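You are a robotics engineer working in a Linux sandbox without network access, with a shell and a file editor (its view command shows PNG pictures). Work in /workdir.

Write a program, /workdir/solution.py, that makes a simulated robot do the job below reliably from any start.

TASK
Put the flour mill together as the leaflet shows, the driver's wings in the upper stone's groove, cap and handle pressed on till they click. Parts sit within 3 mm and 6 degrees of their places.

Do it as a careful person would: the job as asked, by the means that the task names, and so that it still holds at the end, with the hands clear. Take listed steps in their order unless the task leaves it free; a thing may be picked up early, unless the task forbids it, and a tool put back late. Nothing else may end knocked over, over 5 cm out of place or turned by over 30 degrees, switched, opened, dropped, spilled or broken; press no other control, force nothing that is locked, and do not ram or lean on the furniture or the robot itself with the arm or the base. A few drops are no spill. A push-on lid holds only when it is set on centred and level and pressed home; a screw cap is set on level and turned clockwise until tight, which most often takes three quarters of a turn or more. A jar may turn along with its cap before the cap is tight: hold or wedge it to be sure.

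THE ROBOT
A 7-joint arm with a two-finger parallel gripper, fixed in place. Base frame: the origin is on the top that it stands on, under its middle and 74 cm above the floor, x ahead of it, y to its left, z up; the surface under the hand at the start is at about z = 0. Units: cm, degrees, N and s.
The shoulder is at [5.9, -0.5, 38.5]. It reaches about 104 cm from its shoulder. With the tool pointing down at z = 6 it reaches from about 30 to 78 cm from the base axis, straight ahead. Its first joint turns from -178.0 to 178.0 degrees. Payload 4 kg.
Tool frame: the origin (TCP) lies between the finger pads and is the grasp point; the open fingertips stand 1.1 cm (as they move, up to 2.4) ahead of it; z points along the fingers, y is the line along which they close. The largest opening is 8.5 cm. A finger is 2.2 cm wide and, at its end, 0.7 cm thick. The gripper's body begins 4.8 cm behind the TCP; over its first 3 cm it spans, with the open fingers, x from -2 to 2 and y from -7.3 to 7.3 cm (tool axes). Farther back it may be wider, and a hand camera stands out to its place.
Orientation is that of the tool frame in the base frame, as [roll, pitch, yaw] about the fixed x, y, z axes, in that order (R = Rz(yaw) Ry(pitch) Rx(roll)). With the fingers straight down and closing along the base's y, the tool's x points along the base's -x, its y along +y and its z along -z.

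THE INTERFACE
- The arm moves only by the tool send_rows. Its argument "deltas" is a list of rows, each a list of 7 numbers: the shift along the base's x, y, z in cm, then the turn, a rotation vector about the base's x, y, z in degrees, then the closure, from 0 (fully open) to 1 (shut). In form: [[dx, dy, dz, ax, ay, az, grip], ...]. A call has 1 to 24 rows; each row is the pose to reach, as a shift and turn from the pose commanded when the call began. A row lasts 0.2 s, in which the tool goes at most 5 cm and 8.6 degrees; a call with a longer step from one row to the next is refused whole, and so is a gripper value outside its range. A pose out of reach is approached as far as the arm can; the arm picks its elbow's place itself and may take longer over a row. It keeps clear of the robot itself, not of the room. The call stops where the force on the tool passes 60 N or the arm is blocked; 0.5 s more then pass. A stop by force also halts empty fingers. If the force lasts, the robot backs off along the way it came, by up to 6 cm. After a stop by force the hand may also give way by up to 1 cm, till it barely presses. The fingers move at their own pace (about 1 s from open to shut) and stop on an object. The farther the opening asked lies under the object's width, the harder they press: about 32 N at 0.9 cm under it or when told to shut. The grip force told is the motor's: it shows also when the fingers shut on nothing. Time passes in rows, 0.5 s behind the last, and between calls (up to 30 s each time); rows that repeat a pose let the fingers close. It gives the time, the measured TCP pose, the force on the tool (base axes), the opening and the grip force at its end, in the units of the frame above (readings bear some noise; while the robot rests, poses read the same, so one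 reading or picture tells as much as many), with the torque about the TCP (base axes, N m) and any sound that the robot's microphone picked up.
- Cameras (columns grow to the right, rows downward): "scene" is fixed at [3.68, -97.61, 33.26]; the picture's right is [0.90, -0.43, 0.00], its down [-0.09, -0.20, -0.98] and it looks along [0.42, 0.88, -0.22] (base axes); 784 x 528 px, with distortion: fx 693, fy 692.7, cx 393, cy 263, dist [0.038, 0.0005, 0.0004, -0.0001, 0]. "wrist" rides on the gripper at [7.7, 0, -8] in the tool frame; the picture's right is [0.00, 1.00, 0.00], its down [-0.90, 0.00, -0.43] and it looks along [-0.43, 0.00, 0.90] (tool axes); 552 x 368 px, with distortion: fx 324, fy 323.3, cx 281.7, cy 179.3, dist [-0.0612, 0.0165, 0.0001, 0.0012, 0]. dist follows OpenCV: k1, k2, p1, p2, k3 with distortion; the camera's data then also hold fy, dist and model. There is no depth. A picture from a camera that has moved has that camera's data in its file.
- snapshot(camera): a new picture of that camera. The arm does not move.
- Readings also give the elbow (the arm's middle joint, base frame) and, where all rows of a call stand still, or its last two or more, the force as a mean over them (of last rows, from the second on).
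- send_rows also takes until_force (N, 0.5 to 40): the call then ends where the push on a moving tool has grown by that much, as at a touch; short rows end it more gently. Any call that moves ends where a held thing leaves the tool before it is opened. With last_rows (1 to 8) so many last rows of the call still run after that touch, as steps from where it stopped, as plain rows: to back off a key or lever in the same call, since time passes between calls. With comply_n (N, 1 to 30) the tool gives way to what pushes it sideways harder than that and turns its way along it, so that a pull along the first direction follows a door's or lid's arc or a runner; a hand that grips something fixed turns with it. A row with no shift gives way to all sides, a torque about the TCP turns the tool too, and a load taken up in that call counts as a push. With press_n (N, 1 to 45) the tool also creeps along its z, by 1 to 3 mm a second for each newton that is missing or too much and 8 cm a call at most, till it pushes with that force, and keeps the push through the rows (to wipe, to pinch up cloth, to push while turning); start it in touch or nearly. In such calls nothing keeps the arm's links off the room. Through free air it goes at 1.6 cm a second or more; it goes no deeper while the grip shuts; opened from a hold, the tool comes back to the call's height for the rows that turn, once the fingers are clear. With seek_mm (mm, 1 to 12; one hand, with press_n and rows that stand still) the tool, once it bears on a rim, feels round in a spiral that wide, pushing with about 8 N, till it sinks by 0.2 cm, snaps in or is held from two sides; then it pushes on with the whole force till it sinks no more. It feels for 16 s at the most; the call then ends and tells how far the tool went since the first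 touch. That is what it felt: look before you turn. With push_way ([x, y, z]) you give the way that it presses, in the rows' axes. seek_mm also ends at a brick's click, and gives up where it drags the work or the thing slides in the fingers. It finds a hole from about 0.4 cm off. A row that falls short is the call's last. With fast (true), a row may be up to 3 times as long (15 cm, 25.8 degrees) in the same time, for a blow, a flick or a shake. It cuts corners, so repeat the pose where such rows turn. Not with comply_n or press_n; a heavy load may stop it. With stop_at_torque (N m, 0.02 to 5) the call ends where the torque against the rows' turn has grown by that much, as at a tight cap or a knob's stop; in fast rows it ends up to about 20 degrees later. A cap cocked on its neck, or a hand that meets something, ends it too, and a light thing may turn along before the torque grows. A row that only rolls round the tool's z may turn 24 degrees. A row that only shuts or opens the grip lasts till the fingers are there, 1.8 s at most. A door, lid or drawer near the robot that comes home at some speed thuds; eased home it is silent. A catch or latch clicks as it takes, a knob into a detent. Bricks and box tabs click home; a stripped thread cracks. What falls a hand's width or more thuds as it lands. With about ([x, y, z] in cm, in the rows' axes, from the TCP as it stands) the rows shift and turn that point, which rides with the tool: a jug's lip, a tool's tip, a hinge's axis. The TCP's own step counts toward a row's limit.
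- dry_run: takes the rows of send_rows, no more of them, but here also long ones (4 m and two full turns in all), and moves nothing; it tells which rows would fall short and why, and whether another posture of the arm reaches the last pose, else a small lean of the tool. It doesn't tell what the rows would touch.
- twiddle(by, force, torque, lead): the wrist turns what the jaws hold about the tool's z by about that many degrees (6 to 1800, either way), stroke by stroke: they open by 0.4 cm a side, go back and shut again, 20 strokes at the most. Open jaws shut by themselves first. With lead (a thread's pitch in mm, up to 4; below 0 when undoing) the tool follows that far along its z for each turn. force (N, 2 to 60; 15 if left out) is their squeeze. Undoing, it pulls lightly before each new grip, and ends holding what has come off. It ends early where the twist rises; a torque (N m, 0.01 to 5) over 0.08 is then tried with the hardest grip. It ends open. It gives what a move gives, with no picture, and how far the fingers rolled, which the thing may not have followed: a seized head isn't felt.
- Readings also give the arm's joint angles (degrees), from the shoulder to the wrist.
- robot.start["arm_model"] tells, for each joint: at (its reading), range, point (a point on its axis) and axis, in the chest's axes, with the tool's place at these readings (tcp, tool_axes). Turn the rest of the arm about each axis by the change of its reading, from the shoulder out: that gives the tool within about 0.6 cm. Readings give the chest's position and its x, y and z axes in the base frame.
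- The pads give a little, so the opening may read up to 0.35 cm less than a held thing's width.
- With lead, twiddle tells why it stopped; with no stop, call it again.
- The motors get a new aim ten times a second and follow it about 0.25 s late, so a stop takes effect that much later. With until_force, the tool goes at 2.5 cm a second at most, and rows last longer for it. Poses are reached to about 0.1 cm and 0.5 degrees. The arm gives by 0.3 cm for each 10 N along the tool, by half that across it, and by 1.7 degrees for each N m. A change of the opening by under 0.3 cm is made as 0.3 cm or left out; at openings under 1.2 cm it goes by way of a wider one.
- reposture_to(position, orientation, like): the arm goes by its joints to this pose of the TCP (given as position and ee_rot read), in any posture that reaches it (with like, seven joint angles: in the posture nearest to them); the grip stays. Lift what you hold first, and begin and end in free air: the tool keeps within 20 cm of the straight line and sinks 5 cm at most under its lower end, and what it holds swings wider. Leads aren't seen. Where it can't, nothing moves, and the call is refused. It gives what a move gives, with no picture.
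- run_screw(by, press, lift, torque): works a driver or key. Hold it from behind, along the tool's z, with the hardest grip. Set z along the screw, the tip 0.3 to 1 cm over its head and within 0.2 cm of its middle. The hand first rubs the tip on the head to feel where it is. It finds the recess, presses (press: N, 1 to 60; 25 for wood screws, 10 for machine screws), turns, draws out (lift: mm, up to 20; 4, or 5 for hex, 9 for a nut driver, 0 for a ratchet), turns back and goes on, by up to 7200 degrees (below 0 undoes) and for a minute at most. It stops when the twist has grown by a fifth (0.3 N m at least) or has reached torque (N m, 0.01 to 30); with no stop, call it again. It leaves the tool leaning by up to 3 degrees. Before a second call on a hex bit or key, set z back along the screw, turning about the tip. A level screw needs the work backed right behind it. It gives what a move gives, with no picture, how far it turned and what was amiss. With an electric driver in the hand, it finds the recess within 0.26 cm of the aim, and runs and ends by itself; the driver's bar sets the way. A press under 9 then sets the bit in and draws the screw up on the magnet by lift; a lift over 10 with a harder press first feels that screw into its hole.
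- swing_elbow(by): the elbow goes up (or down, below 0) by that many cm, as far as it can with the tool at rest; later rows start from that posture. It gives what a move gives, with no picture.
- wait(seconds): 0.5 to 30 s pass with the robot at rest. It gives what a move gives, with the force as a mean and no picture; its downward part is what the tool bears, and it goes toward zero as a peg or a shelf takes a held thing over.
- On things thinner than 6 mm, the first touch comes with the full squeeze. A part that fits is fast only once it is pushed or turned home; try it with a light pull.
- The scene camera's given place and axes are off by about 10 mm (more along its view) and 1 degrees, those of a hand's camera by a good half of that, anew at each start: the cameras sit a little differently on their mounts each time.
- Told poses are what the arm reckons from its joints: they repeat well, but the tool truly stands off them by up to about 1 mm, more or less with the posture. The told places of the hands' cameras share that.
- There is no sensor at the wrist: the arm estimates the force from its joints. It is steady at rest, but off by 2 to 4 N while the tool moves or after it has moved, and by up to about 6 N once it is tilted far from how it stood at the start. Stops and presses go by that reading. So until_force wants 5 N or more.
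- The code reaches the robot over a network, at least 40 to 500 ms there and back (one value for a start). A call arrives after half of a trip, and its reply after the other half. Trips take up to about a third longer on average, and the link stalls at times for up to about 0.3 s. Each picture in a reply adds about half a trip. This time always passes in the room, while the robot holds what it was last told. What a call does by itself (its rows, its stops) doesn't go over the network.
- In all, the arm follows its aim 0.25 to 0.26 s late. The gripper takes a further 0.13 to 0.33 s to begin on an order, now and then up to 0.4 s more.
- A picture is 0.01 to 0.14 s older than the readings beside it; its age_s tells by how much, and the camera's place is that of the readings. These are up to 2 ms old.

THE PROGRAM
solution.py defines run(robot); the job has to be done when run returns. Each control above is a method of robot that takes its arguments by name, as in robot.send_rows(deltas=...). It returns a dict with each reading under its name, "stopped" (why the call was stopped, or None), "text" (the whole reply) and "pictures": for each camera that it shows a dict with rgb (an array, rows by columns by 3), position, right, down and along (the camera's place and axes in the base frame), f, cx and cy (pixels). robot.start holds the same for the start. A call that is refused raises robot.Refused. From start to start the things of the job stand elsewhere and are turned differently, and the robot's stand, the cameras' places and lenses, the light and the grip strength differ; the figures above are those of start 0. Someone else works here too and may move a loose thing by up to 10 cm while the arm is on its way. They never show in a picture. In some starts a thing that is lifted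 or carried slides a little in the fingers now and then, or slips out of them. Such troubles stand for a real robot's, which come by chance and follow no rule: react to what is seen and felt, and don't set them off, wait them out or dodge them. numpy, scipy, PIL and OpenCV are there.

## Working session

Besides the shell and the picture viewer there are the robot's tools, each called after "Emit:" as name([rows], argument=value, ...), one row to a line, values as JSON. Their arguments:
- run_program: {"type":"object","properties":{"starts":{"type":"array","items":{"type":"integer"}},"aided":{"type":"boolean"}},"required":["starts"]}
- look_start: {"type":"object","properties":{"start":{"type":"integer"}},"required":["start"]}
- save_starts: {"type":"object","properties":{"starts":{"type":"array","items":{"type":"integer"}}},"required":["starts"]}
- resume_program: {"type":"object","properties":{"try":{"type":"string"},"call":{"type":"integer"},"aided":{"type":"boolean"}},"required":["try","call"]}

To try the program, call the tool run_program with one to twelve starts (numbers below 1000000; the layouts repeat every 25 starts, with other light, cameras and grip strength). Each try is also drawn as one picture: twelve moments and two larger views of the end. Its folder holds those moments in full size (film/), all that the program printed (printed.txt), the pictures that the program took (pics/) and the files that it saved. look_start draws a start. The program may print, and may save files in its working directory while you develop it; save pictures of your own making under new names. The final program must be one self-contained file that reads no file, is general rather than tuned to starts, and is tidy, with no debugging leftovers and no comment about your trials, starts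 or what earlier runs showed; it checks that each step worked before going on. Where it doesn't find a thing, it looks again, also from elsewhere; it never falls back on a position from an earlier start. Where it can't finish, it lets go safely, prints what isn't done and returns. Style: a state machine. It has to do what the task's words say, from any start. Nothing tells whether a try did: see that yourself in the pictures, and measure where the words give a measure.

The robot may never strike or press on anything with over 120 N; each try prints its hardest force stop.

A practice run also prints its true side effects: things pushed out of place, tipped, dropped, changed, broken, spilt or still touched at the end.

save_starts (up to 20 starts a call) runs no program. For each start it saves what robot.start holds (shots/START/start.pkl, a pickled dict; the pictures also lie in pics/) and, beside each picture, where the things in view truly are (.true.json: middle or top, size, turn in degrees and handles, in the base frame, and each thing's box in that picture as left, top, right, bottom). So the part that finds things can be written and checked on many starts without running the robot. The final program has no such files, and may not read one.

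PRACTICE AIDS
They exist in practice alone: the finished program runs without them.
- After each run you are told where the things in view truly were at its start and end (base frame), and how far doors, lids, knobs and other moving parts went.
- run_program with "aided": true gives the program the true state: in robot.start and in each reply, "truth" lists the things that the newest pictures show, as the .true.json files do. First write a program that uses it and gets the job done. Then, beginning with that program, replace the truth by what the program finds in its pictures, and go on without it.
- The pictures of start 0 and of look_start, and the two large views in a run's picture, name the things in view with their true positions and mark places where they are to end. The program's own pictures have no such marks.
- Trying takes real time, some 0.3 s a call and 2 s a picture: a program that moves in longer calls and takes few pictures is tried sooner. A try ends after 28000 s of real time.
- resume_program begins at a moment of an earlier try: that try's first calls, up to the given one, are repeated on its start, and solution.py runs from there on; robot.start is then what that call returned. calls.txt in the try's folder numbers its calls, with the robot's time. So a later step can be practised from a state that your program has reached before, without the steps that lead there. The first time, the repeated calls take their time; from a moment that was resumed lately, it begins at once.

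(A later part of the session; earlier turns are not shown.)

Emit:
run_program(starts=[25,30,32,35,37,144,151,153], aided=true)

```text
start 25: the program ran to its end; ended at 884 s after 350 calls; force stops 0; side effects: none; picture: runs/055_start25/film.png
truly, at the start (base frame, cm): flour mill housing middle [51.8, -12.3, 3.5], turned 39.0 degrees; bed stone middle [39.0, -34.7, 2.1], turned 135.0 degrees; runner stone middle [29.1, -43.5, 2.1], turned 49.0 degrees; wooden hoop middle [15.0, -24.5, 3.4], turned -156.0 degrees; flour drawer middle [31.4, -20.1, 2.9], turned 120.0 degrees; spindle middle [67.5, 19.4, 8.8], turned 45.0 degrees; winged driver middle [70.4, -5.1, 2.2], turned -32.0 degrees; short spring middle [83.7, 9.4, 2.6], turned 114.0 degrees; hopper middle [60.8, 7.8, 3.3], turned 45.0 degrees; bearing bar middle [77.5, -1.9, 1.5], turned -76.0 degrees; mill crank middle [77.8, 9.9, 2.5], turned 45.0 degrees; crank handle middle [87.8, 3.3, 2.1], turned -103.0 degrees; spindle cap middle [74.8, 14.7, 2.0], turned 37.0 degrees; flour mill leaflet middle [34.4, 11.0, 13.3], turned 45.0 degrees; hopper board middle [71.1, 7.4, 1.9], turned 45.0 degrees
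truly, at the end (base frame, cm): flour mill housing middle [51.8, -12.3, 3.5], turned 39.0 degrees; bed stone middle [51.1, -11.3, 7.3], turned -9.0 degrees; runner stone middle [51.0, -11.4, 9.5], turned 39.0 degrees; wooden hoop middle [15.0, -24.5, 3.4], turned -156.0 degrees; flour drawer middle [31.4, -20.1, 2.9], turned 120.0 degrees; spindle middle [51.0, -11.4, 11.8], turned -141.0 degrees; winged driver middle [51.1, -11.4, 11.0], turned -141.0 degrees; short spring middle [51.0, -11.4, 13.8], turned -170.0 degrees; hopper middle [60.8, 7.8, 3.3], turned 45.0 degrees; bearing bar middle [77.5, -1.9, 1.5], turned -76.0 degrees; mill crank middle [77.8, 9.9, 2.5], turned 45.0 degrees; crank handle middle [87.8, 3.3, 2.1], turned -103.0 degrees; spindle cap middle [74.8, 14.7, 2.0], turned 37.0 degrees; flour mill leaflet middle [34.4, 11.0, 13.3], turned 45.0 degrees; hopper board middle [71.1, 7.4, 1.9], turned 45.0 degrees; millstone board middle [31.3, -33.0, 0.5], turned 43.0 degrees

start 30: the program ran to its end; ended at 1951 s after 812 calls; force stops 0; side effects: none; picture: runs/055_start30/film.png
truly, at the start (base frame, cm): flour mill housing middle [53.0, 10.9, 3.5], turned 137.0 degrees; bed stone middle [76.9, 6.9, 2.1], turned -51.0 degrees; runner stone middle [90.3, -4.1, 2.1], turned 45.0 degrees; wooden hoop middle [72.1, -19.6, 3.7], turned -131.0 degrees; flour drawer middle [63.7, -7.5, 2.9], turned -51.0 degrees; spindle middle [23.0, 25.1, 8.8], turned 135.0 degrees; winged driver middle [42.8, 25.1, 2.2], turned 135.0 degrees; short spring middle [25.6, 34.5, 2.6], turned -125.0 degrees; hopper middle [34.6, 18.4, 3.3], turned 135.0 degrees; bearing bar middle [46.5, 31.3, 1.9], turned 135.0 degrees; mill crank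 middle [32.5, 35.4, 2.5], turned 135.0 degrees; crank handle middle [43.7, 40.4, 2.2], turned -178.0 degrees; spindle cap middle [34.4, 41.6, 2.0], turned -129.0 degrees; flour mill leaflet middle [36.4, -11.3, 13.3], turned 137.0 degrees; hopper board middle [35.0, 28.6, 1.9], turned 135.0 degrees; millstone board middle [72.9, -6.7, 0.5], turned 135.0 degrees
truly, at the end (base frame, cm): flour mill housing middle [53.0, 10.9, 3.5], turned 137.0 degrees; bed stone middle [52.1, 9.9, 7.3], turned 49.0 degrees; runner stone middle [52.2, 10.0, 9.5], turned 137.0 degrees; wooden hoop middle [72.1, -19.6, 3.7], turned -131.0 degrees; flour drawer middle [63.7, -7.5, 2.9], turned -51.0 degrees; spindle middle [52.3, 10.0, 11.8], turned -133.0 degrees; winged driver middle [52.2, 10.0, 11.0], turned -43.0 degrees; short spring middle [52.4, 10.1, 13.8], turned -138.0 degrees; hopper middle [34.6, 18.4, 3.3], turned 135.0 degrees; bearing bar middle [46.5, 31.3, 1.9], turned 135.0 degrees; mill crank middle [32.5, 35.4, 2.5], turned 135.0 degrees; crank handle middle [43.7, 40.3, 2.2], turned -122.0 degrees; spindle cap middle [34.4, 41.6, 2.0], turned -129.0 degrees; flour mill leaflet middle [36.4, -11.3, 13.3], turned 137.0 degrees; hopper board middle [35.0, 28.6, 1.9], turned 135.0 degrees; millstone board middle [72.9, -6.7, 0.5], turned 135.0 degrees
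Setback with the spindle: the runner stone has left its place.
Setback with the spindle: the mill may have moved.
Setback with the spindle: the runner stone has left its place.
Setback with the spindle: the mill may have moved.
Setback with the spindle: the runner stone has left its place.
Setback with the spindle: the mill may have moved.
Setback with the spindle: the runner stone has left its place.
Setback with the spindle: the mill may have moved.

start 32: the program ran to its end; ended at 839 s after 346 calls; force stops 0; side effects: none; picture: runs/055_start32/film.png
truly, at the start (base frame, cm): flour mill housing middle [53.3, 11.3, 3.5], turned 131.0 degrees; bed stone middle [76.9, 6.6, 2.1], turned 106.0 degrees; runner stone middle [88.1, -2.1, 2.0], turned 138.0 degrees; wooden hoop middle [71.5, -28.5, 3.3], turned 108.0 degrees; flour drawer middle [62.6, -3.1, 2.9], turned -146.0 degrees; spindle middle [23.0, 25.1, 8.8], turned 135.0 degrees; winged driver middle [42.8, 25.1, 2.2], turned 135.0 degrees; short spring middle [28.3, 34.5, 2.6], turned -44.0 degrees; hopper middle [32.4, 20.2, 3.3], turned -56.0 degrees; bearing bar middle [49.4, 32.7, 1.9], turned 138.0 degrees; mill crank middle [37.3, 34.4, 2.5], turned 48.0 degrees; crank handle middle [44.7, 46.0, 1.2], turned -12.0 degrees; spindle cap middle [39.0, 30.1, 2.0], turned 132.0 degrees; flour mill leaflet middle [34.0, -9.1, 13.3], turned 134.0 degrees; millstone board middle [72.5, -8.8, 0.5], turned 135.0 degrees
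truly, at the end (base frame, cm): flour mill housing middle [53.3, 11.3, 3.5], turned 131.0 degrees; bed stone middle [52.4, 10.5, 7.3], turned 84.0 degrees; runner stone middle [52.3, 10.4, 9.5], turned -49.0 degrees; wooden hoop middle [71.5, -28.5, 3.3], turned 108.0 degrees; flour drawer middle [62.6, -3.1, 2.9], turned -146.0 degrees; spindle middle [52.3, 10.4, 11.8], turned 41.0 degrees; winged driver middle [52.3, 10.4, 11.0], turned 131.0 degrees; short spring middle [52.4, 10.4, 13.8], turned -72.0 degrees; hopper middle [32.4, 20.2, 3.3], turned -56.0 degrees; bearing bar middle [49.4, 32.7, 1.9], turned 138.0 degrees; mill crank middle [37.3, 34.4, 2.5], turned 48.0 degrees; crank handle middle [44.7, 46.0, 1.2], turned -12.0 degrees; spindle cap middle [39.0, 30.1, 2.0], turned 132.0 degrees; flour mill leaflet middle [34.0, -9.1, 13.3], turned 134.0 degrees; millstone board middle [72.5, -8.8, 0.5], turned 135.0 degrees; hopper board middle [35.0, 28.6, 1.9], turned 135.0 degrees
truly, parts that move: bakery box right inner wall turns from 90 (shut) to 0 (open) degrees: -0 at the start, -0 to -0 on the way, -0 at the end; bakery box right outer wall turns from 90 (shut) to 0 (open) degrees: -0 at the start, -0 to -0 on the way, -0 at the end; bakery box front wall turns from 90 (shut) to 0 (open) degrees: 0 at the start, 0 to 0 on the way, 0 at the end; bakery box left front ear turns from 90 (shut) to 0 (open) degrees: -0 at the start, -0 to -0 on the way, -0 at the end

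start 35: the program ran to its end; ended at 1067 s after 437 calls; force stops 0; side effects: none; picture: runs/055_start35/film.png
truly, at the start (base frame, cm): flour mill housing middle [52.0, -9.3, 3.5], turned 44.0 degrees; bed stone middle [46.3, -30.9, 2.1], turned -158.0 degrees; runner stone middle [35.1, -49.0, 2.0], turned 76.0 degrees; wooden hoop middle [21.2, -28.0, 3.7], turned 22.0 degrees; flour drawer middle [37.1, -22.0, 2.9], turned 106.0 degrees; spindle middle [67.5, 19.4, 8.8], turned 45.0 degrees; winged driver middle [66.3, -3.0, 2.2], turned -129.0 degrees; short spring middle [85.6, 4.7, 2.6], turned -161.0 degrees; hopper middle [60.8, 7.8, 3.3], turned 45.0 degrees; bearing bar middle [73.8, -4.0, 1.9], turned 45.0 degrees; mill crank middle [77.8, 9.9, 2.5], turned 45.0 degrees; crank handle middle [82.2, 8.0, 2.2], turned -65.0 degrees; spindle cap middle [77.8, 15.4, 2.0], turned 30.0 degrees; flour mill leaflet middle [34.9, 11.2, 13.3], turned 47.0 degrees; hopper board middle [71.1, 7.4, 1.9], turned 45.0 degrees
truly, at the end (base frame, cm): flour mill housing middle [52.0, -9.3, 3.5], turned 44.0 degrees; bed stone middle [51.2, -8.4, 7.3], turned 122.0 degrees; runner stone middle [51.2, -8.3, 9.5], turned -136.0 degrees; wooden hoop middle [21.2, -28.0, 3.7], turned 22.0 degrees; flour drawer middle [37.1, -22.0, 2.9], turned 106.0 degrees; spindle middle [51.2, -8.3, 11.8], turned -47.0 degrees; winged driver middle [51.2, -8.3, 11.0], turned -136.0 degrees; short spring middle [51.2, -8.4, 13.8], turned 1.0 degrees; hopper middle [60.8, 7.8, 3.3], turned 45.0 degrees; bearing bar middle [73.8, -4.0, 1.9], turned 45.0 degrees; mill crank middle [77.8, 9.9, 2.5], turned 45.0 degrees; crank handle middle [82.0,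 7.9, 2.2], turned -131.0 degrees; spindle cap middle [77.8, 15.4, 2.0], turned 30.0 degrees; flour mill leaflet middle [34.9, 11.2, 13.3], turned 47.0 degrees; hopper board middle [71.1, 7.4, 1.9], turned 45.0 degrees; millstone board middle [34.2, -29.9, 0.5], turned 39.0 degrees
Setback with the spindle: the runner stone has left its place.
Setback with the spindle: the mill may have moved.

start 37: the program ran to its end; ended at 1281 s after 504 calls; force stops 0; side effects: none; picture: runs/055_start37/film.png
truly, at the start (base frame, cm): flour mill housing middle [52.8, 7.0, 3.5], turned 133.0 degrees; bed stone middle [78.3, -3.4, 2.1], turned -91.0 degrees; runner stone middle [88.6, -14.1, 1.9], turned -65.0 degrees; wooden hoop middle [74.9, -26.4, 3.5], turned -32.0 degrees; flour drawer middle [61.4, -11.4, 2.9], turned 108.0 degrees; spindle middle [23.0, 25.1, 8.8], turned 135.0 degrees; winged driver middle [46.3, 22.4, 2.2], turned 29.0 degrees; short spring middle [29.3, 28.6, 2.6], turned 135.0 degrees; hopper middle [34.6, 18.4, 3.3], turned 135.0 degrees; bearing bar middle [48.4, 35.0, 1.9], turned -50.0 degrees; mill crank middle [30.1, 38.1, 2.5], turned 40.0 degrees; crank handle middle [38.7, 43.1, 2.2], turned -61.0 degrees; spindle cap middle [41.1, 32.7, 2.0], turned 109.0 degrees; hopper board middle [35.0, 28.6, 1.9], turned 135.0 degrees; flour mill leaflet middle [36.5, -12.2, 13.3], turned 137.0 degrees
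truly, at the end (base frame, cm): flour mill housing middle [52.8, 7.0, 3.5], turned 133.0 degrees; bed stone middle [51.9, 6.2, 7.3], turned -135.0 degrees; runner stone middle [51.9, 6.3, 9.5], turned 134.0 degrees; wooden hoop middle [74.9, -26.4, 3.5], turned -32.0 degrees; flour drawer middle [61.4, -11.4, 2.9], turned 108.0 degrees; spindle middle [51.9, 6.2, 11.8], turned 44.0 degrees; winged driver middle [51.9, 6.2, 11.0], turned 134.0 degrees; short spring middle [51.9, 6.1, 13.8], turned 168.0 degrees; hopper middle [34.6, 18.4, 3.3], turned 135.0 degrees; bearing bar middle [48.4, 35.0, 1.9], turned -50.0 degrees; mill crank middle [30.1, 38.1, 2.5], turned 40.0 degrees; crank handle middle [38.9, 43.2, 2.2], turned 5.0 degrees; spindle cap middle [41.1, 32.7, 2.0], turned 109.0 degrees; flour mill leaflet middle [36.5, -12.2, 13.3], turned 137.0 degrees; millstone board middle [72.2, -9.1, 0.5], turned 134.0 degrees; hopper board middle [35.0, 28.6, 1.9], turned 135.0 degrees
Setback with the spindle: it has moved.
Setback with the spindle: the runner stone has left its place.

start 144: the program ran to its end; ended at 2017 s after 896 calls; force stops 0; side effects: none; picture: runs/055_start144/film.png
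truly, at the start (base frame, cm): flour mill housing middle [45.9, -7.5, 3.5], turned 46.0 degrees; bed stone middle [40.8, -26.8, 2.1], turned 134.0 degrees; runner stone middle [32.4, -37.5, 2.1], turned -56.0 degrees; wooden hoop middle [12.7, -27.3, 3.7], turned 155.0 degrees; flour drawer middle [26.2, -10.6, 2.9], turned 179.0 degrees; spindle middle [60.5, 26.5, 8.8], turned 45.0 degrees; winged driver middle [60.5, 6.7, 2.2], turned 45.0 degrees; short spring middle [70.7, 7.5, 2.6], turned -27.0 degrees; hopper middle [53.7, 14.8, 3.3], turned 45.0 degrees; bearing bar middle [64.9, -3.0, 1.4], turned -90.0 degrees; mill crank middle [70.7, 17.0, 2.5], turned 45.0 degrees; crank handle middle [67.6, 24.1, 2.2], turned 129.0 degrees; spindle cap middle [78.3, 5.7, 1.4], turned 112.0 degrees; hopper board middle [64.0, 14.5, 1.9], turned 45.0 degrees; flour mill leaflet middle [29.4, 17.8, 13.3], turned 44.0 degrees
truly, at the end (base frame, cm): flour mill housing middle [45.9, -7.5, 3.5], turned 46.0 degrees; wooden hoop middle [45.1, -6.7, 8.9], turned -144.0 degrees; flour drawer middle [49.9, -11.3, 2.7], turned 46.0 degrees; spindle middle [45.1, -6.6, 11.8], turned -44.0 degrees; short spring middle [45.2, -6.6, 13.8], turned 167.0 degrees; hopper middle [45.1, -6.7, 13.3], turned 46.0 degrees; bearing bar middle [45.1, -6.7, 15.8], turned 46.0 degrees; mill crank middle [47.9, -3.6, 18.1], turned 46.0 degrees; crank handle middle [50.8, -0.6, 19.8], turned 65.0 degrees; spindle cap middle [45.1, -6.5, 19.3], turned 167.0 degrees; millstone board middle [26.8, -23.1, 0.5], turned 45.0 degrees; flour mill leaflet middle [29.4, 17.8, 13.3], turned 44.0 degrees; hopper board middle [64.0, 14.5, 1.9], turned 45.0 degrees
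truly, parts that move: bakery box left front ear turns from 90 (shut) to 0 (open) degrees: -0 at the start, -0 to -0 on the way, -0 at the end; bakery box front wall turns from 90 (shut) to 0 (open) degrees: 0 at the start, 0 to 0 on the way, 0 at the end
Setback with the cap: it has moved.
The mill is put together.

start 151: the program ran to its end; ended at 2049 s after 809 calls; force stops 0; side effects: none; picture: runs/055_start151/film.png
truly, at the start (base frame, cm): flour mill housing middle [50.2, -11.1, 3.5], turned 40.0 degrees; bed stone middle [44.4, -33.4, 2.1], turned 41.0 degrees; runner stone middle [35.0, -48.3, 2.1], turned -171.0 degrees; wooden hoop middle [16.4, -26.4, 3.5], turned 159.0 degrees; flour drawer middle [33.2, -20.6, 2.9], turned -39.0 degrees; spindle middle [67.5, 19.4, 8.8], turned 45.0 degrees; winged driver middle [77.4, -2.4, 2.2], turned 153.0 degrees; short spring middle [76.0, 14.1, 2.6], turned -51.0 degrees; hopper middle [60.8, 7.8, 3.3], turned 45.0 degrees; bearing bar middle [71.5, -8.1, 1.5], turned 164.0 degrees; mill crank middle [89.9, 1.2, 1.0], turned 45.0 degrees; crank handle middle [81.0, 3.2, 3.3], turned 45.0 degrees; spindle cap middle [73.2, 9.8, 2.0], turned -178.0 degrees; flour mill leaflet middle [37.3, 15.4, 13.3], turned 41.0 degrees; hopper board middle [71.1, 7.4, 1.9], turned 45.0 degrees
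truly, at the end (base frame, cm): flour mill housing middle [50.2, -11.1, 3.5], turned 40.0 degrees; wooden hoop middle [49.4, -10.1, 8.9], turned 65.0 degrees; flour drawer middle [53.7, -15.3, 2.7], turned 40.0 degrees; short spring middle [49.4, -10.2, 13.8], turned -80.0 degrees; hopper middle [49.3, -10.2, 13.3], turned 176.0 degrees; bearing bar middle [49.4, -10.2, 15.8], turned -139.0 degrees; mill crank middle [52.4, -7.5, 18.1], turned 40.0 degrees; crank handle middle [55.6, -4.8, 19.8], turned -177.0 degrees; spindle cap middle [49.3, -10.1, 19.3], turned -83.0 degrees; millstone board middle [33.6, -31.6, 0.5], turned 41.0 degrees; hopper board middle [71.1, 7.4, 1.9], turned 45.0 degrees; flour mill leaflet middle [37.3, 15.4, 13.3], turned 41.0 degrees
truly, parts that move: bakery box left front ear turns from 90 (shut) to 0 (open) degrees: -0 at the start, -0 to -0 on the way, -0 at the end; bakery box right front ear turns from 90 (shut) to 0 (open) degrees: -0 at the start, -0 to -0 on the way, -0 at the end; bakery box front wall turns from 90 (shut) to 0 (open) degrees: 0 at the start, 0 to 0 on the way, 0 at the end
The mill is put together.

start 153: the program ran to its end; ended at 2122 s after 986 calls; force stops 0; side effects: none; picture: runs/055_start153/film.png
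truly, at the start (base frame, cm): flour mill housing middle [55.7, 6.2, 3.5], turned 135.0 degrees; bed stone middle [76.5, -4.1, 2.1], turned 145.0 degrees; runner stone middle [87.5, -21.1, 2.1], turned -93.0 degrees; wooden hoop middle [67.3, -29.5, 3.7], turned -44.0 degrees; flour drawer middle [61.9, -10.7, 2.9], turned -55.0 degrees; spindle middle [23.4, 17.4, 8.8], turned 138.0 degrees; short spring middle [38.1, 29.2, 2.6], turned -97.0 degrees; hopper middle [35.4, 11.3, 3.3], turned 138.0 degrees; bearing bar middle [42.5, 25.1, 1.9], turned 50.0 degrees; mill crank middle [32.3, 28.1, 2.5], turned 138.0 degrees; crank handle middle [26.0, 26.6, 2.2], turned -160.0 degrees; spindle cap middle [43.0, 36.5, 1.4], turned 73.0 degrees; flour mill leaflet middle [33.1, -17.4, 13.3], turned 136.0 degrees; millstone board middle [72.5, -15.9, 0.5], turned 135.0 degrees
truly, at the end (base frame, cm): flour mill housing middle [55.8, 6.2, 3.5], turned 135.0 degrees; wooden hoop middle [55.0, 5.4, 8.9], turned -44.0 degrees; flour drawer middle [59.7, 10.1, 2.7], turned 135.0 degrees; short spring middle [55.0, 5.3, 13.8], turned -72.0 degrees; hopper middle [55.0, 5.4, 13.3], turned -14.0 degrees; bearing bar middle [54.9, 5.3, 15.8], turned -45.0 degrees; mill crank middle [52.1, 8.1, 18.1], turned 134.0 degrees; crank handle middle [49.2, 11.1, 19.8], turned -70.0 degrees; spindle cap middle [54.9, 5.2, 19.3], turned 75.0 degrees; millstone board middle [72.5, -15.9, 0.5], turned 135.0 degrees; hopper board middle [35.2, 21.6, 1.9], turned 138.0 degrees
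Setback with the bar: it has moved.
The mill is put together.
```

```bash
cd /workdir; for s in 25 30; do echo "--- $s"; grep -v '^  \[\|^go ' runs/055_start$s/log.txt | awk '/== plan spindle/{f=1} /== plan driver/{exit} f' | grep '^plan\|^runner\|^held\|setback\|^measure\|LAB\|descend\|^check' | cut -c1-175 | head -42; done
```

```text
--- 25
plan 0.0 [ 0.    0.   13.02] 0.0 [ 17.56  64.58  14.    -0.16  -0.01 -63.71] 2.87 0.0 [-14.11  46.49  17.06  -0.01  -0.04 -36.94] 2.87 False
LAB lay down [67.52 31.48  0.47]
held 0.44 [-0.   -0.01  0.01  4.17 -4.27 -0.18] at [62.04 36.91  3.83] yaw 44.1 tilt 90.1 ERR [0.04 0.01 0.03] y-0.9 t0
held 0.5 [ 0.03  0.03  0.01  0.56 -0.75 -0.18] at [62.06 36.99  1.85] yaw 52.4 tilt 89.8 ERR [ 0.06 -0.01  0.05] y7.4 t1
  descend False 0.03 [0. 0. 0. 0. 0. 0.] [-1.  -2.3  1.9] 0
measure spindle 0.51 at [61.97 37.02  0.47] yaw -134.9 tilt 90.0 ERR [ 0.07  0.02 -0.03] y0.1 t0
plan 3.5 [ 2.08  0.   13.48] 4.15 [ 38.3   66.2    2.55 -49.65  -5.89 -83.24] 2.87 1.0 [-15.59  48.17  17.52  23.19  32.54 -35.45] 2.87 False
held 0.37 [-0.03 -0.03  0.09 -0.19  0.12  4.98] at [ 51.11 -11.33  21.72] yaw -46.1 tilt 0.4 ERR [0.01 0.07 0.02] y4.9 t-1
held 0.43 [ 0.01 -0.02  0.04 -0.13 -0.04  0.92] at [ 51.09 -11.34  19.73] yaw -50.0 tilt 0.1 ERR [0.09 0.06 0.03] y6.0 t0
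runner [0.02 0.04] 0.19 [0.52] at [ 51.11 -11.3    9.52] yaw -140.8 tilt 0.2 ERR [0.11 0.1  0.02] y0.2 t0
  descend False -0.05 [0. 0. 0. 0. 0. 0.] [ 2.5 -2.4 -1.1] 0
check 0.36 [0.06 0.05] at [ 51.12 -11.33  11.79] yaw -52.8 tilt 0.1 ERR [ 0.12  0.07 -0.01] y4.2 t0
runner [0.02 0.01] 0.2 [0.54] at [ 51.11 -11.34   9.53] yaw -140.8 tilt 0.2 ERR [0.11 0.06 0.03] y0.2 t0
measure driver 0.66 at [70.5  -5.06  2.24] yaw 148.3 tilt 0.0 ERR [0.1  0.04 0.04] y0.3 t0
--- 30
plan 0.0 [-0.07  0.   13.02] 0.06 [ 56.01  30.35  13.96   1.94   9.76 -11.46] 2.87 0.06 [12.27 47.23 17.06 -5.64  8.22 34.41] 2.87 False
LAB lay down [ 67.8  -43.     0.47]
held 0.46 [-0.02  0.    0.05  0.99  2.54 -0.35] at [ 60.07 -43.     3.68] yaw -18.1 tilt 87.7 ERR [-0.03  0.   -0.12] y-18.1 t-2
held 0.57 [-0.01  0.01  0.    0.   -0.02 -0.11] at [ 60.07 -43.     1.76] yaw -117.3 tilt 90.1 ERR [-0.03 -0.   -0.04] y-27.3 t-2
  descend False 0.05 [0. 0. 0. 0. 0. 0.] [-0.2 -1.2  1.5] 0
measure spindle 0.51 at [ 60.04 -42.92   0.47] yaw -89.5 tilt 90.0 ERR [ 0.04 -0.02 -0.03] y0.5 t0
plan 3.5 [ 2.33  0.   12.34] 3.15 [-40.96  65.54   2.8   19.85 -22.5   41.42] 2.87 2.33 [ 14.62  45.89  16.39 -50.84 -31.87 122.04] 2.87 False
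held 0.42 [-0.02 -0.01  0.04  0.17 -0.1  -2.97] at [52.08  9.92 21.86] yaw 133.5 tilt 0.3 ERR [-0.02 -0.08  0.16] y-3.5 t-1
held 0.5 [-0.01 -0.01 -0.    0.19 -0.09  0.09] at [52.12  9.95 19.75] yaw 136.7 tilt 0.2 ERR [-0.08 -0.05  0.15] y-3.3 t-1
runner [-0.01  0.06] 0.45 [0.] at [52.08  9.94  9.56] yaw -42.9 tilt 0.1 ERR [-0.02  0.04  0.06] y0.1 t0
held 0.5 [-0.01 -0.02 -0.01  2.95  0.07  0.11] at [ 60.01 -42.89   3.69] yaw -86.5 tilt 89.9 ERR [0.01 0.01 0.09] y2.5 t2
held 0.57 [-0.01 -0.   -0.03 -0.13  0.04  0.07] at [ 60.01 -42.87   1.73] yaw 54.5 tilt 90.0 ERR [-0.09  0.03  0.03] y-36.5 t2
  descend False 0.0 [0. 0. 0. 0. 0. 0.] [ 1.4 -0.6  1. ] 0
measure housing 0.54 at [52.96 10.93  3.53] yaw 136.7 tilt 0.0 ERR [-0.04  0.03  0.03] y-0.3 t0
measure runner stone 0.58 at [52.08  9.95  9.56] yaw -43.1 tilt 0.0 ERR [-0.02  0.05  0.06] y-0.1 t0
plan 0.6 [0.   3.21 2.85] 0.27 [  9.82  44.54  11.31  -0.    -0.   -52.88] 4.88 0.27 [ 14.34  49.86  11.28   0.     0.   122.32] 4.88 False
held 0.41 [-0.03 -0.01  0.05 -0.82  0.09 -0.15] at [52.08 10.01 12.91] yaw -43.5 tilt 0.6 ERR [-0.02  0.01  0.21] y-0.5 t1
held 0.48 [-0.    0.    0.    0.49 -0.14  0.01] at [52.16 10.07 10.81] yaw -43.5 tilt 0.3 ERR [-0.04 -0.03  0.11] y-0.5 t0
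  descend False 0.1 [0. 0. 0. 0. 0. 0.] [ 1.1  0.6 -1.5] 0
runner [-0.05 -0.08] 0.25 [0.54] at [52.2  10.03  9.61] yaw -43.1 tilt 0.2 ERR [0.   0.03 0.11] y-0.1 t0
check 0.54 [0.13 0.07] at [52.2  10.03  9.61] yaw -43.1 tilt 0.2 ERR [0.   0.03 0.11] y-0.1 t0
measure spindle 0.51 at [ 60.05 -43.09   0.47] yaw -90.0 tilt 90.0 ERR [-0.05 -0.09 -0.03] y-1.0 t0
plan 3.5 [ 2.33  0.   12.34] 3.15 [-41.04  65.64   2.8   19.7  -22.63  41.04] 2.87 2.33 [ 14.63  45.9   16.4  -50.85 -31.83 122.05] 2.87 False
held 0.43 [-0.02  0.01  0.01  0.22 -0.14  0.02] at [52.13  9.96 21.81] yaw 136.5 tilt 0.4 ERR [ 0.03 -0.04  0.11] y-0.5 t0
held 0.51 [-0.02 -0.01  0.    0.22 -0.06  0.02] at [52.1   9.95 19.81] yaw 136.6 tilt 0.1 ERR [ 0.   -0.05  0.11] y-0.4 t-1
runner [ 0.22 -0.03] 0.36 [0.] at [51.96 10.17  9.6 ] yaw -43.0 tilt 0.2 ERR [-0.24  0.17  0.1 ] y0.0 t0
held 0.48 [ 0.   -0.01 -0.01  1.    0.02  0.09] at [ 60.02 -43.05   3.71] yaw -83.5 tilt 89.9 ERR [ 0.02 -0.05  0.01] y5.5 t-0
held 0.56 [ 0.    0.01 -0.01 -0.01  0.   -0.06] at [ 60.05 -43.08   1.73] yaw 137.3 tilt 90.1 ERR [-0.05  0.02  0.03] y-42.7 t0
  descend False 0.03 [0. 0. 0. 0. 0. 0.] [ 0.9 -0.4  1.2] 0
measure housing 0.6 at [52.98 10.93  3.53] yaw -43.3 tilt 0.0 ERR [-0.02  0.03  0.03] y179.7 t0
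measure runner stone 0.59 at [52.19 10.    9.57] yaw 136.8 tilt 0.0 ERR [-0.01 -0.    0.07] y-0.2 t0
plan 0.6 [0.   3.21 2.85] 0.27 [  9.88  44.65  11.32  -0.    -0.   -53.06] 4.88 0.27 [  9.92  44.59  11.28   0.     0.   -53.22] 4.88 False
held 0.42 [ 0.02  0.02  0.08  0.91  0.22 -0.1 ] at [52.21 10.   12.94] yaw 136.8 tilt 1.0 ERR [0.01 0.   0.14] y-0.2 t1
held 0.49 [-0.01  0.01  0.   -0.77 -0.34 -0.26] at [52.15  9.96 10.86] yaw 136.1 tilt 0.7 ERR [-0.05 -0.04  0.16] y0.1 t-0
  descend False 0.1 [0. 0. 0. 0. 0. 0.] [ 1.1 -0.2 -1. ] 0
runner [ 0.12 -0.04] -0.01 [0.57] at [52.06 10.1   9.56] yaw 136.7 tilt 0.0 ERR [-0.04 -0.    0.06] y-0.3 t0
check 0.57 [0.12 0.02] at [52.06 10.1   9.56] yaw 136.7 tilt 0.0 ERR [-0.04 -0.    0.06] y-0.3 t0
measure spindle 0.51 at [ 60.1  -43.17   0.47] yaw -89.9 tilt 90.0 ERR [-0.   -0.07 -0.03] y-0.9 t0
plan 3.5 [ 2.33  0.   12.34] 3.15 [-41.07  65.72   2.8   19.76 -22.58  41.19] 2.87 2.33 [ 14.62  45.91  16.4  -50.85 -31.86 122.07] 2.87 False
held 0.41 [-0.02 -0.01  0.01  0.13 -0.09 -2.99] at [52.13  9.91 21.88] yaw 133.6 tilt 0.2 ERR [ 0.03 -0.09  0.18] y-2.4 t0
held 0.5 [-0.01 -0.02  0.    0.23 -0.09 -2.93] at [52.21  9.98 19.77] yaw 133.8 tilt 0.3 ERR [ 0.01 -0.12  0.17] y-5.2 t0
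runner [ 0.11 -0.04] 0.07 [0.] at [52.07 10.09  9.56] yaw 136.8 tilt 0.0 ERR [-0.03 -0.01  0.06] y-0.2 t0
```

```bash
cd /workdir && for s in 32 37; do echo "--- $s"; grep -v '^  \[\|^go ' runs/055_start$s/log.txt | awk '/== plan spindle/{f=1} /== plan driver/{exit} f' | grep '^runner\|^held\|setback\|^measure\|LAB\|descend\|^check\|take_out\|before' | cut -c1-165 | head -24; done; python dev/t54.py 055 | cut -c1-250
```

```text
--- 32
before pick [0.37] [ 0.   -0.01  0.    0.01 -0.03 -0.03]
LAB tip 0.67
held 0.33 [ 0.01 -0.01  0.   -0.16  0.07 -0.99] at [52.47 10.47 21.69] yaw 129.6 tilt 0.3 ERR [ 0.07 -0.03  0.19] y-6.4 t0
held 0.38 [-0.   -0.    0.01 -0.08 -0.    2.  ] at [52.39 10.56 19.71] yaw 132.5 tilt 0.2 ERR [ 0.09 -0.04  0.11] y-4.5 t0
runner [-0.04  0.06] -0.13 [0.51] at [52.37 10.42  9.54] yaw -49.7 tilt 0.1 ERR [0.07 0.02 0.04] y-0.7 t0
  descend False 0.08 [0. 0. 0. 0. 0. 0.] [0.4 0.2 0.2] 0
check 0.33 [0.06 0.08] at [52.38 10.53 11.76] yaw 131.5 tilt 0.2 ERR [ 0.08  0.03 -0.04] y-4.5 t0
runner [-0.03  0.04] -0.02 [0.49] at [52.37 10.46  9.55] yaw -49.6 tilt 0.1 ERR [0.07 0.06 0.05] y-0.6 t0
measure driver 0.63 at [42.8  25.15  2.21] yaw 134.8 tilt 0.0 ERR [-0.    0.05  0.01] y-0.2 t0
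--- 37
before pick [0.2] [-0.06  0.04  0.01  0.02 -0.07  0.05]
!! setback pick it has moved
measure spindle 0.45 at [22.96 25.06  8.78] yaw 150.1 tilt 0.3 ERR [-0.04 -0.04 -0.02] y15.1 t0
before pick [0.38] [ 0.03 -0.05  0.01  0.02 -0.08 -0.21]
held 0.26 [ 0.01  0.01 -0.04  0.13  0.14 -5.97] at [51.7   6.18 21.69] yaw -142.3 tilt 0.2 ERR [-0.2  -0.12 -0.01] y-6.3 t-1
held 0.28 [-0.01 -0.01 -0.01  0.04  0.1  -0.92] at [51.7   6.09 19.7 ] yaw -137.7 tilt 0.2 ERR [-0.2  -0.11  0.  ] y-6.7 t-1
LAB blind
  descend False -0.13 [0. 0. 0. 0. 0. 0.] [-0.2  0.5  1.3] 0
check 0.38 [0.11 0.02] at [51.82  6.11 11.81] yaw -133.7 tilt 0.2 ERR [-0.08 -0.09  0.01] y-3.7 t0
runner [ 0.04 -0.04] 6.95 [0.12] at [51.81  6.12  9.53] yaw 140.3 tilt 0.0 ERR [-36.79  20.22   7.63] y25.3 t-10 ***
== take_out spindle
before pick [0.35] [ 0.01  0.   -0.    0.01  0.03  0.05]
held 0.29 [ 0.   -0.01 -0.01  0.08 -0.09 -0.99] at [22.86 25.05 12.01] yaw -178.1 tilt 0.2 ERR [-0.14 -0.05  0.11] y-1.1 t0
held 0.33 [-0.02 -0.   -0.01  0.04 -0.09  0.02] at [22.88 25.12 10.03] yaw -177.1 tilt 0.3 ERR [-0.12  0.02  0.03] y-1.1 t0
  descend False 0.08 [0. 0. 0. 0. 0. 0.] [-0.1 -0.3  2.5] 0
measure runner stone 0.13 at [51.84  6.12  9.44] yaw 136.8 tilt 0.0 ERR [-36.76  20.22   7.54] y21.8 t-10 ***
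measure runner stone 0.57 at [ 88.51 -14.22   1.98] yaw 114.6 tilt 9.9 ERR [-0.09 -0.12  0.08] y-0.4 t-0
before pick [0.45] [ 0.04  0.01  0.    0.01  0.01 -0.21]
held 0.38 [-0.02 -0.   -0.03  2.75 -2.37  4.55] at [51.92  6.19 12.64] yaw -42.0 tilt 3.5 ERR [-0.08  0.19  0.14] y1.0 t1
held 0.46 [-0.01 -0.02 -0.03 -0.61 -0.28  1.15] at [51.79  6.1  10.88] yaw -45.4 tilt 0.8 ERR [-0.01  0.2   0.18] y1.6 t-0
  descend False 0.11 [0. 0. 0. 0. 0. 0.] [-0.1  0.1 -0.9] 0
runner [-0.02  0.09] -2.29 [0.56] at [51.74  6.05  9.6 ] yaw -48.9 tilt 0.2 ERR [-0.06 -0.05  0.1 ] y0.1 t0
check 0.56 [0.3  0.07] at [51.74  6.05  9.6 ] yaw -48.9 tilt 0.2 ERR [-0.06 -0.05  0.1 ] y0.1 t0
before pick [0.44] [-0.   -0.03  0.   -0.03 -0.02 -0.01]
055_start25  |bed 0.09 |run 0.07 +0 |sp 0.07 +0 |dr 0.11 +0 |spr 0.07 |hoop 38.35 |hop 21.49 |bar 28.11 +65
055_start30 dle: the |bed 0.10 |run 0.05 +0 |sp 0.15 +0 |dr 0.05 +0 |spr 0.28 |hoop 35.69 |hop 19.46 |bar 22.05 -2
055_start32  |bed 0.05 |run 0.10 +0 |sp 0.10 +0 |dr 0.10 +0 |spr 0.09 |hoop 43.43 |hop 22.20 |bar 22.42 +7
055_start35 dle: the |bed 0.07 |run 0.12 +0 |sp 0.12 -1 |dr 0.12 +0 |spr 0.07 |hoop 35.78 |hop 18.87 |bar 23.09 +1
055_start37 ner ston |bed 0.05 |run 0.15 +1 |sp 0.05 +1 |dr 0.05 +1 |spr 0.05 |hoop 39.86 |hop 21.19 |bar 29.06 -3
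055_start144 ed.
The  |bed 0.12 |run 0.12 +0 |sp 0.10 +0 |dr 0.10 +0 |spr 0.20 |hoop 0.12 |hop 0.12 |bar 0.12 +0
055_start151 The mill |bed 0.04 |run 0.06 +1 |sp 0.11 +0 |dr 0.11 +0 |spr 0.06 |hoop 0.04 |hop 0.11 |bar 0.06 +1
055_start153 ed.
The  |bed 0.02 |run 0.09 -2 |sp 0.02 -2 |dr 0.02 -2 |spr 0.09 |hoop 0.12 |hop 0.12 |bar 0.02 +0
```

```bash
cd /workdir && ls && wc -l src/*.py && grep -n "runner_stays" -r src && cat dev/final.sh dev/sub.py
```

```text
dev
pics
runs
shots
solution.py
src
start0
tmp
   105 src/a_math.py
    93 src/b_shape.py
   197 src/c_parts.py
   232 src/d_view.py
    60 src/e_fit.py
   150 src/f_kin.py
   297 src/g_find.py
    73 src/h_world.py
   231 src/i_plan.py
    98 src/j_arm.py
   282 src/k_eyes.py
   730 src/n_job.py
  2548 total
src/n_job.py:325:            if self.held == "spindle" and not self.runner_stays(views):
src/n_job.py:532:    def runner_stays(self, views):
src/n_job.py:567:        return "take_out" if name == "spindle" and not self.runner_stays(views) else self.verdict()
#!/bin/bash
# builds the self-contained program into $1 (default solution.py)
cd /workdir; out=${1:-solution.py}
cat src/[a-z]_*.py | grep -v '#dbg$' > $out
python dev/lint.py $out x; grep -n 'dbg\|show(' $out; wc -l $out
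def sub(p,*pairs):
    p='/workdir/src/'+p; s=open(p).read()
    for a,b in zip(pairs[::2],pairs[1::2]):
        assert a in s,(p,a); s=s.replace(a,b)
    open(p,'w').write(s)
def cut(p,a,b,new):
    p='/workdir/src/'+p; s=open(p).read(); i=s.index(a); j=s.index(b,i+1) if b else len(s)
    open(p,'w').write(s[:i]+new+s[j:])
```

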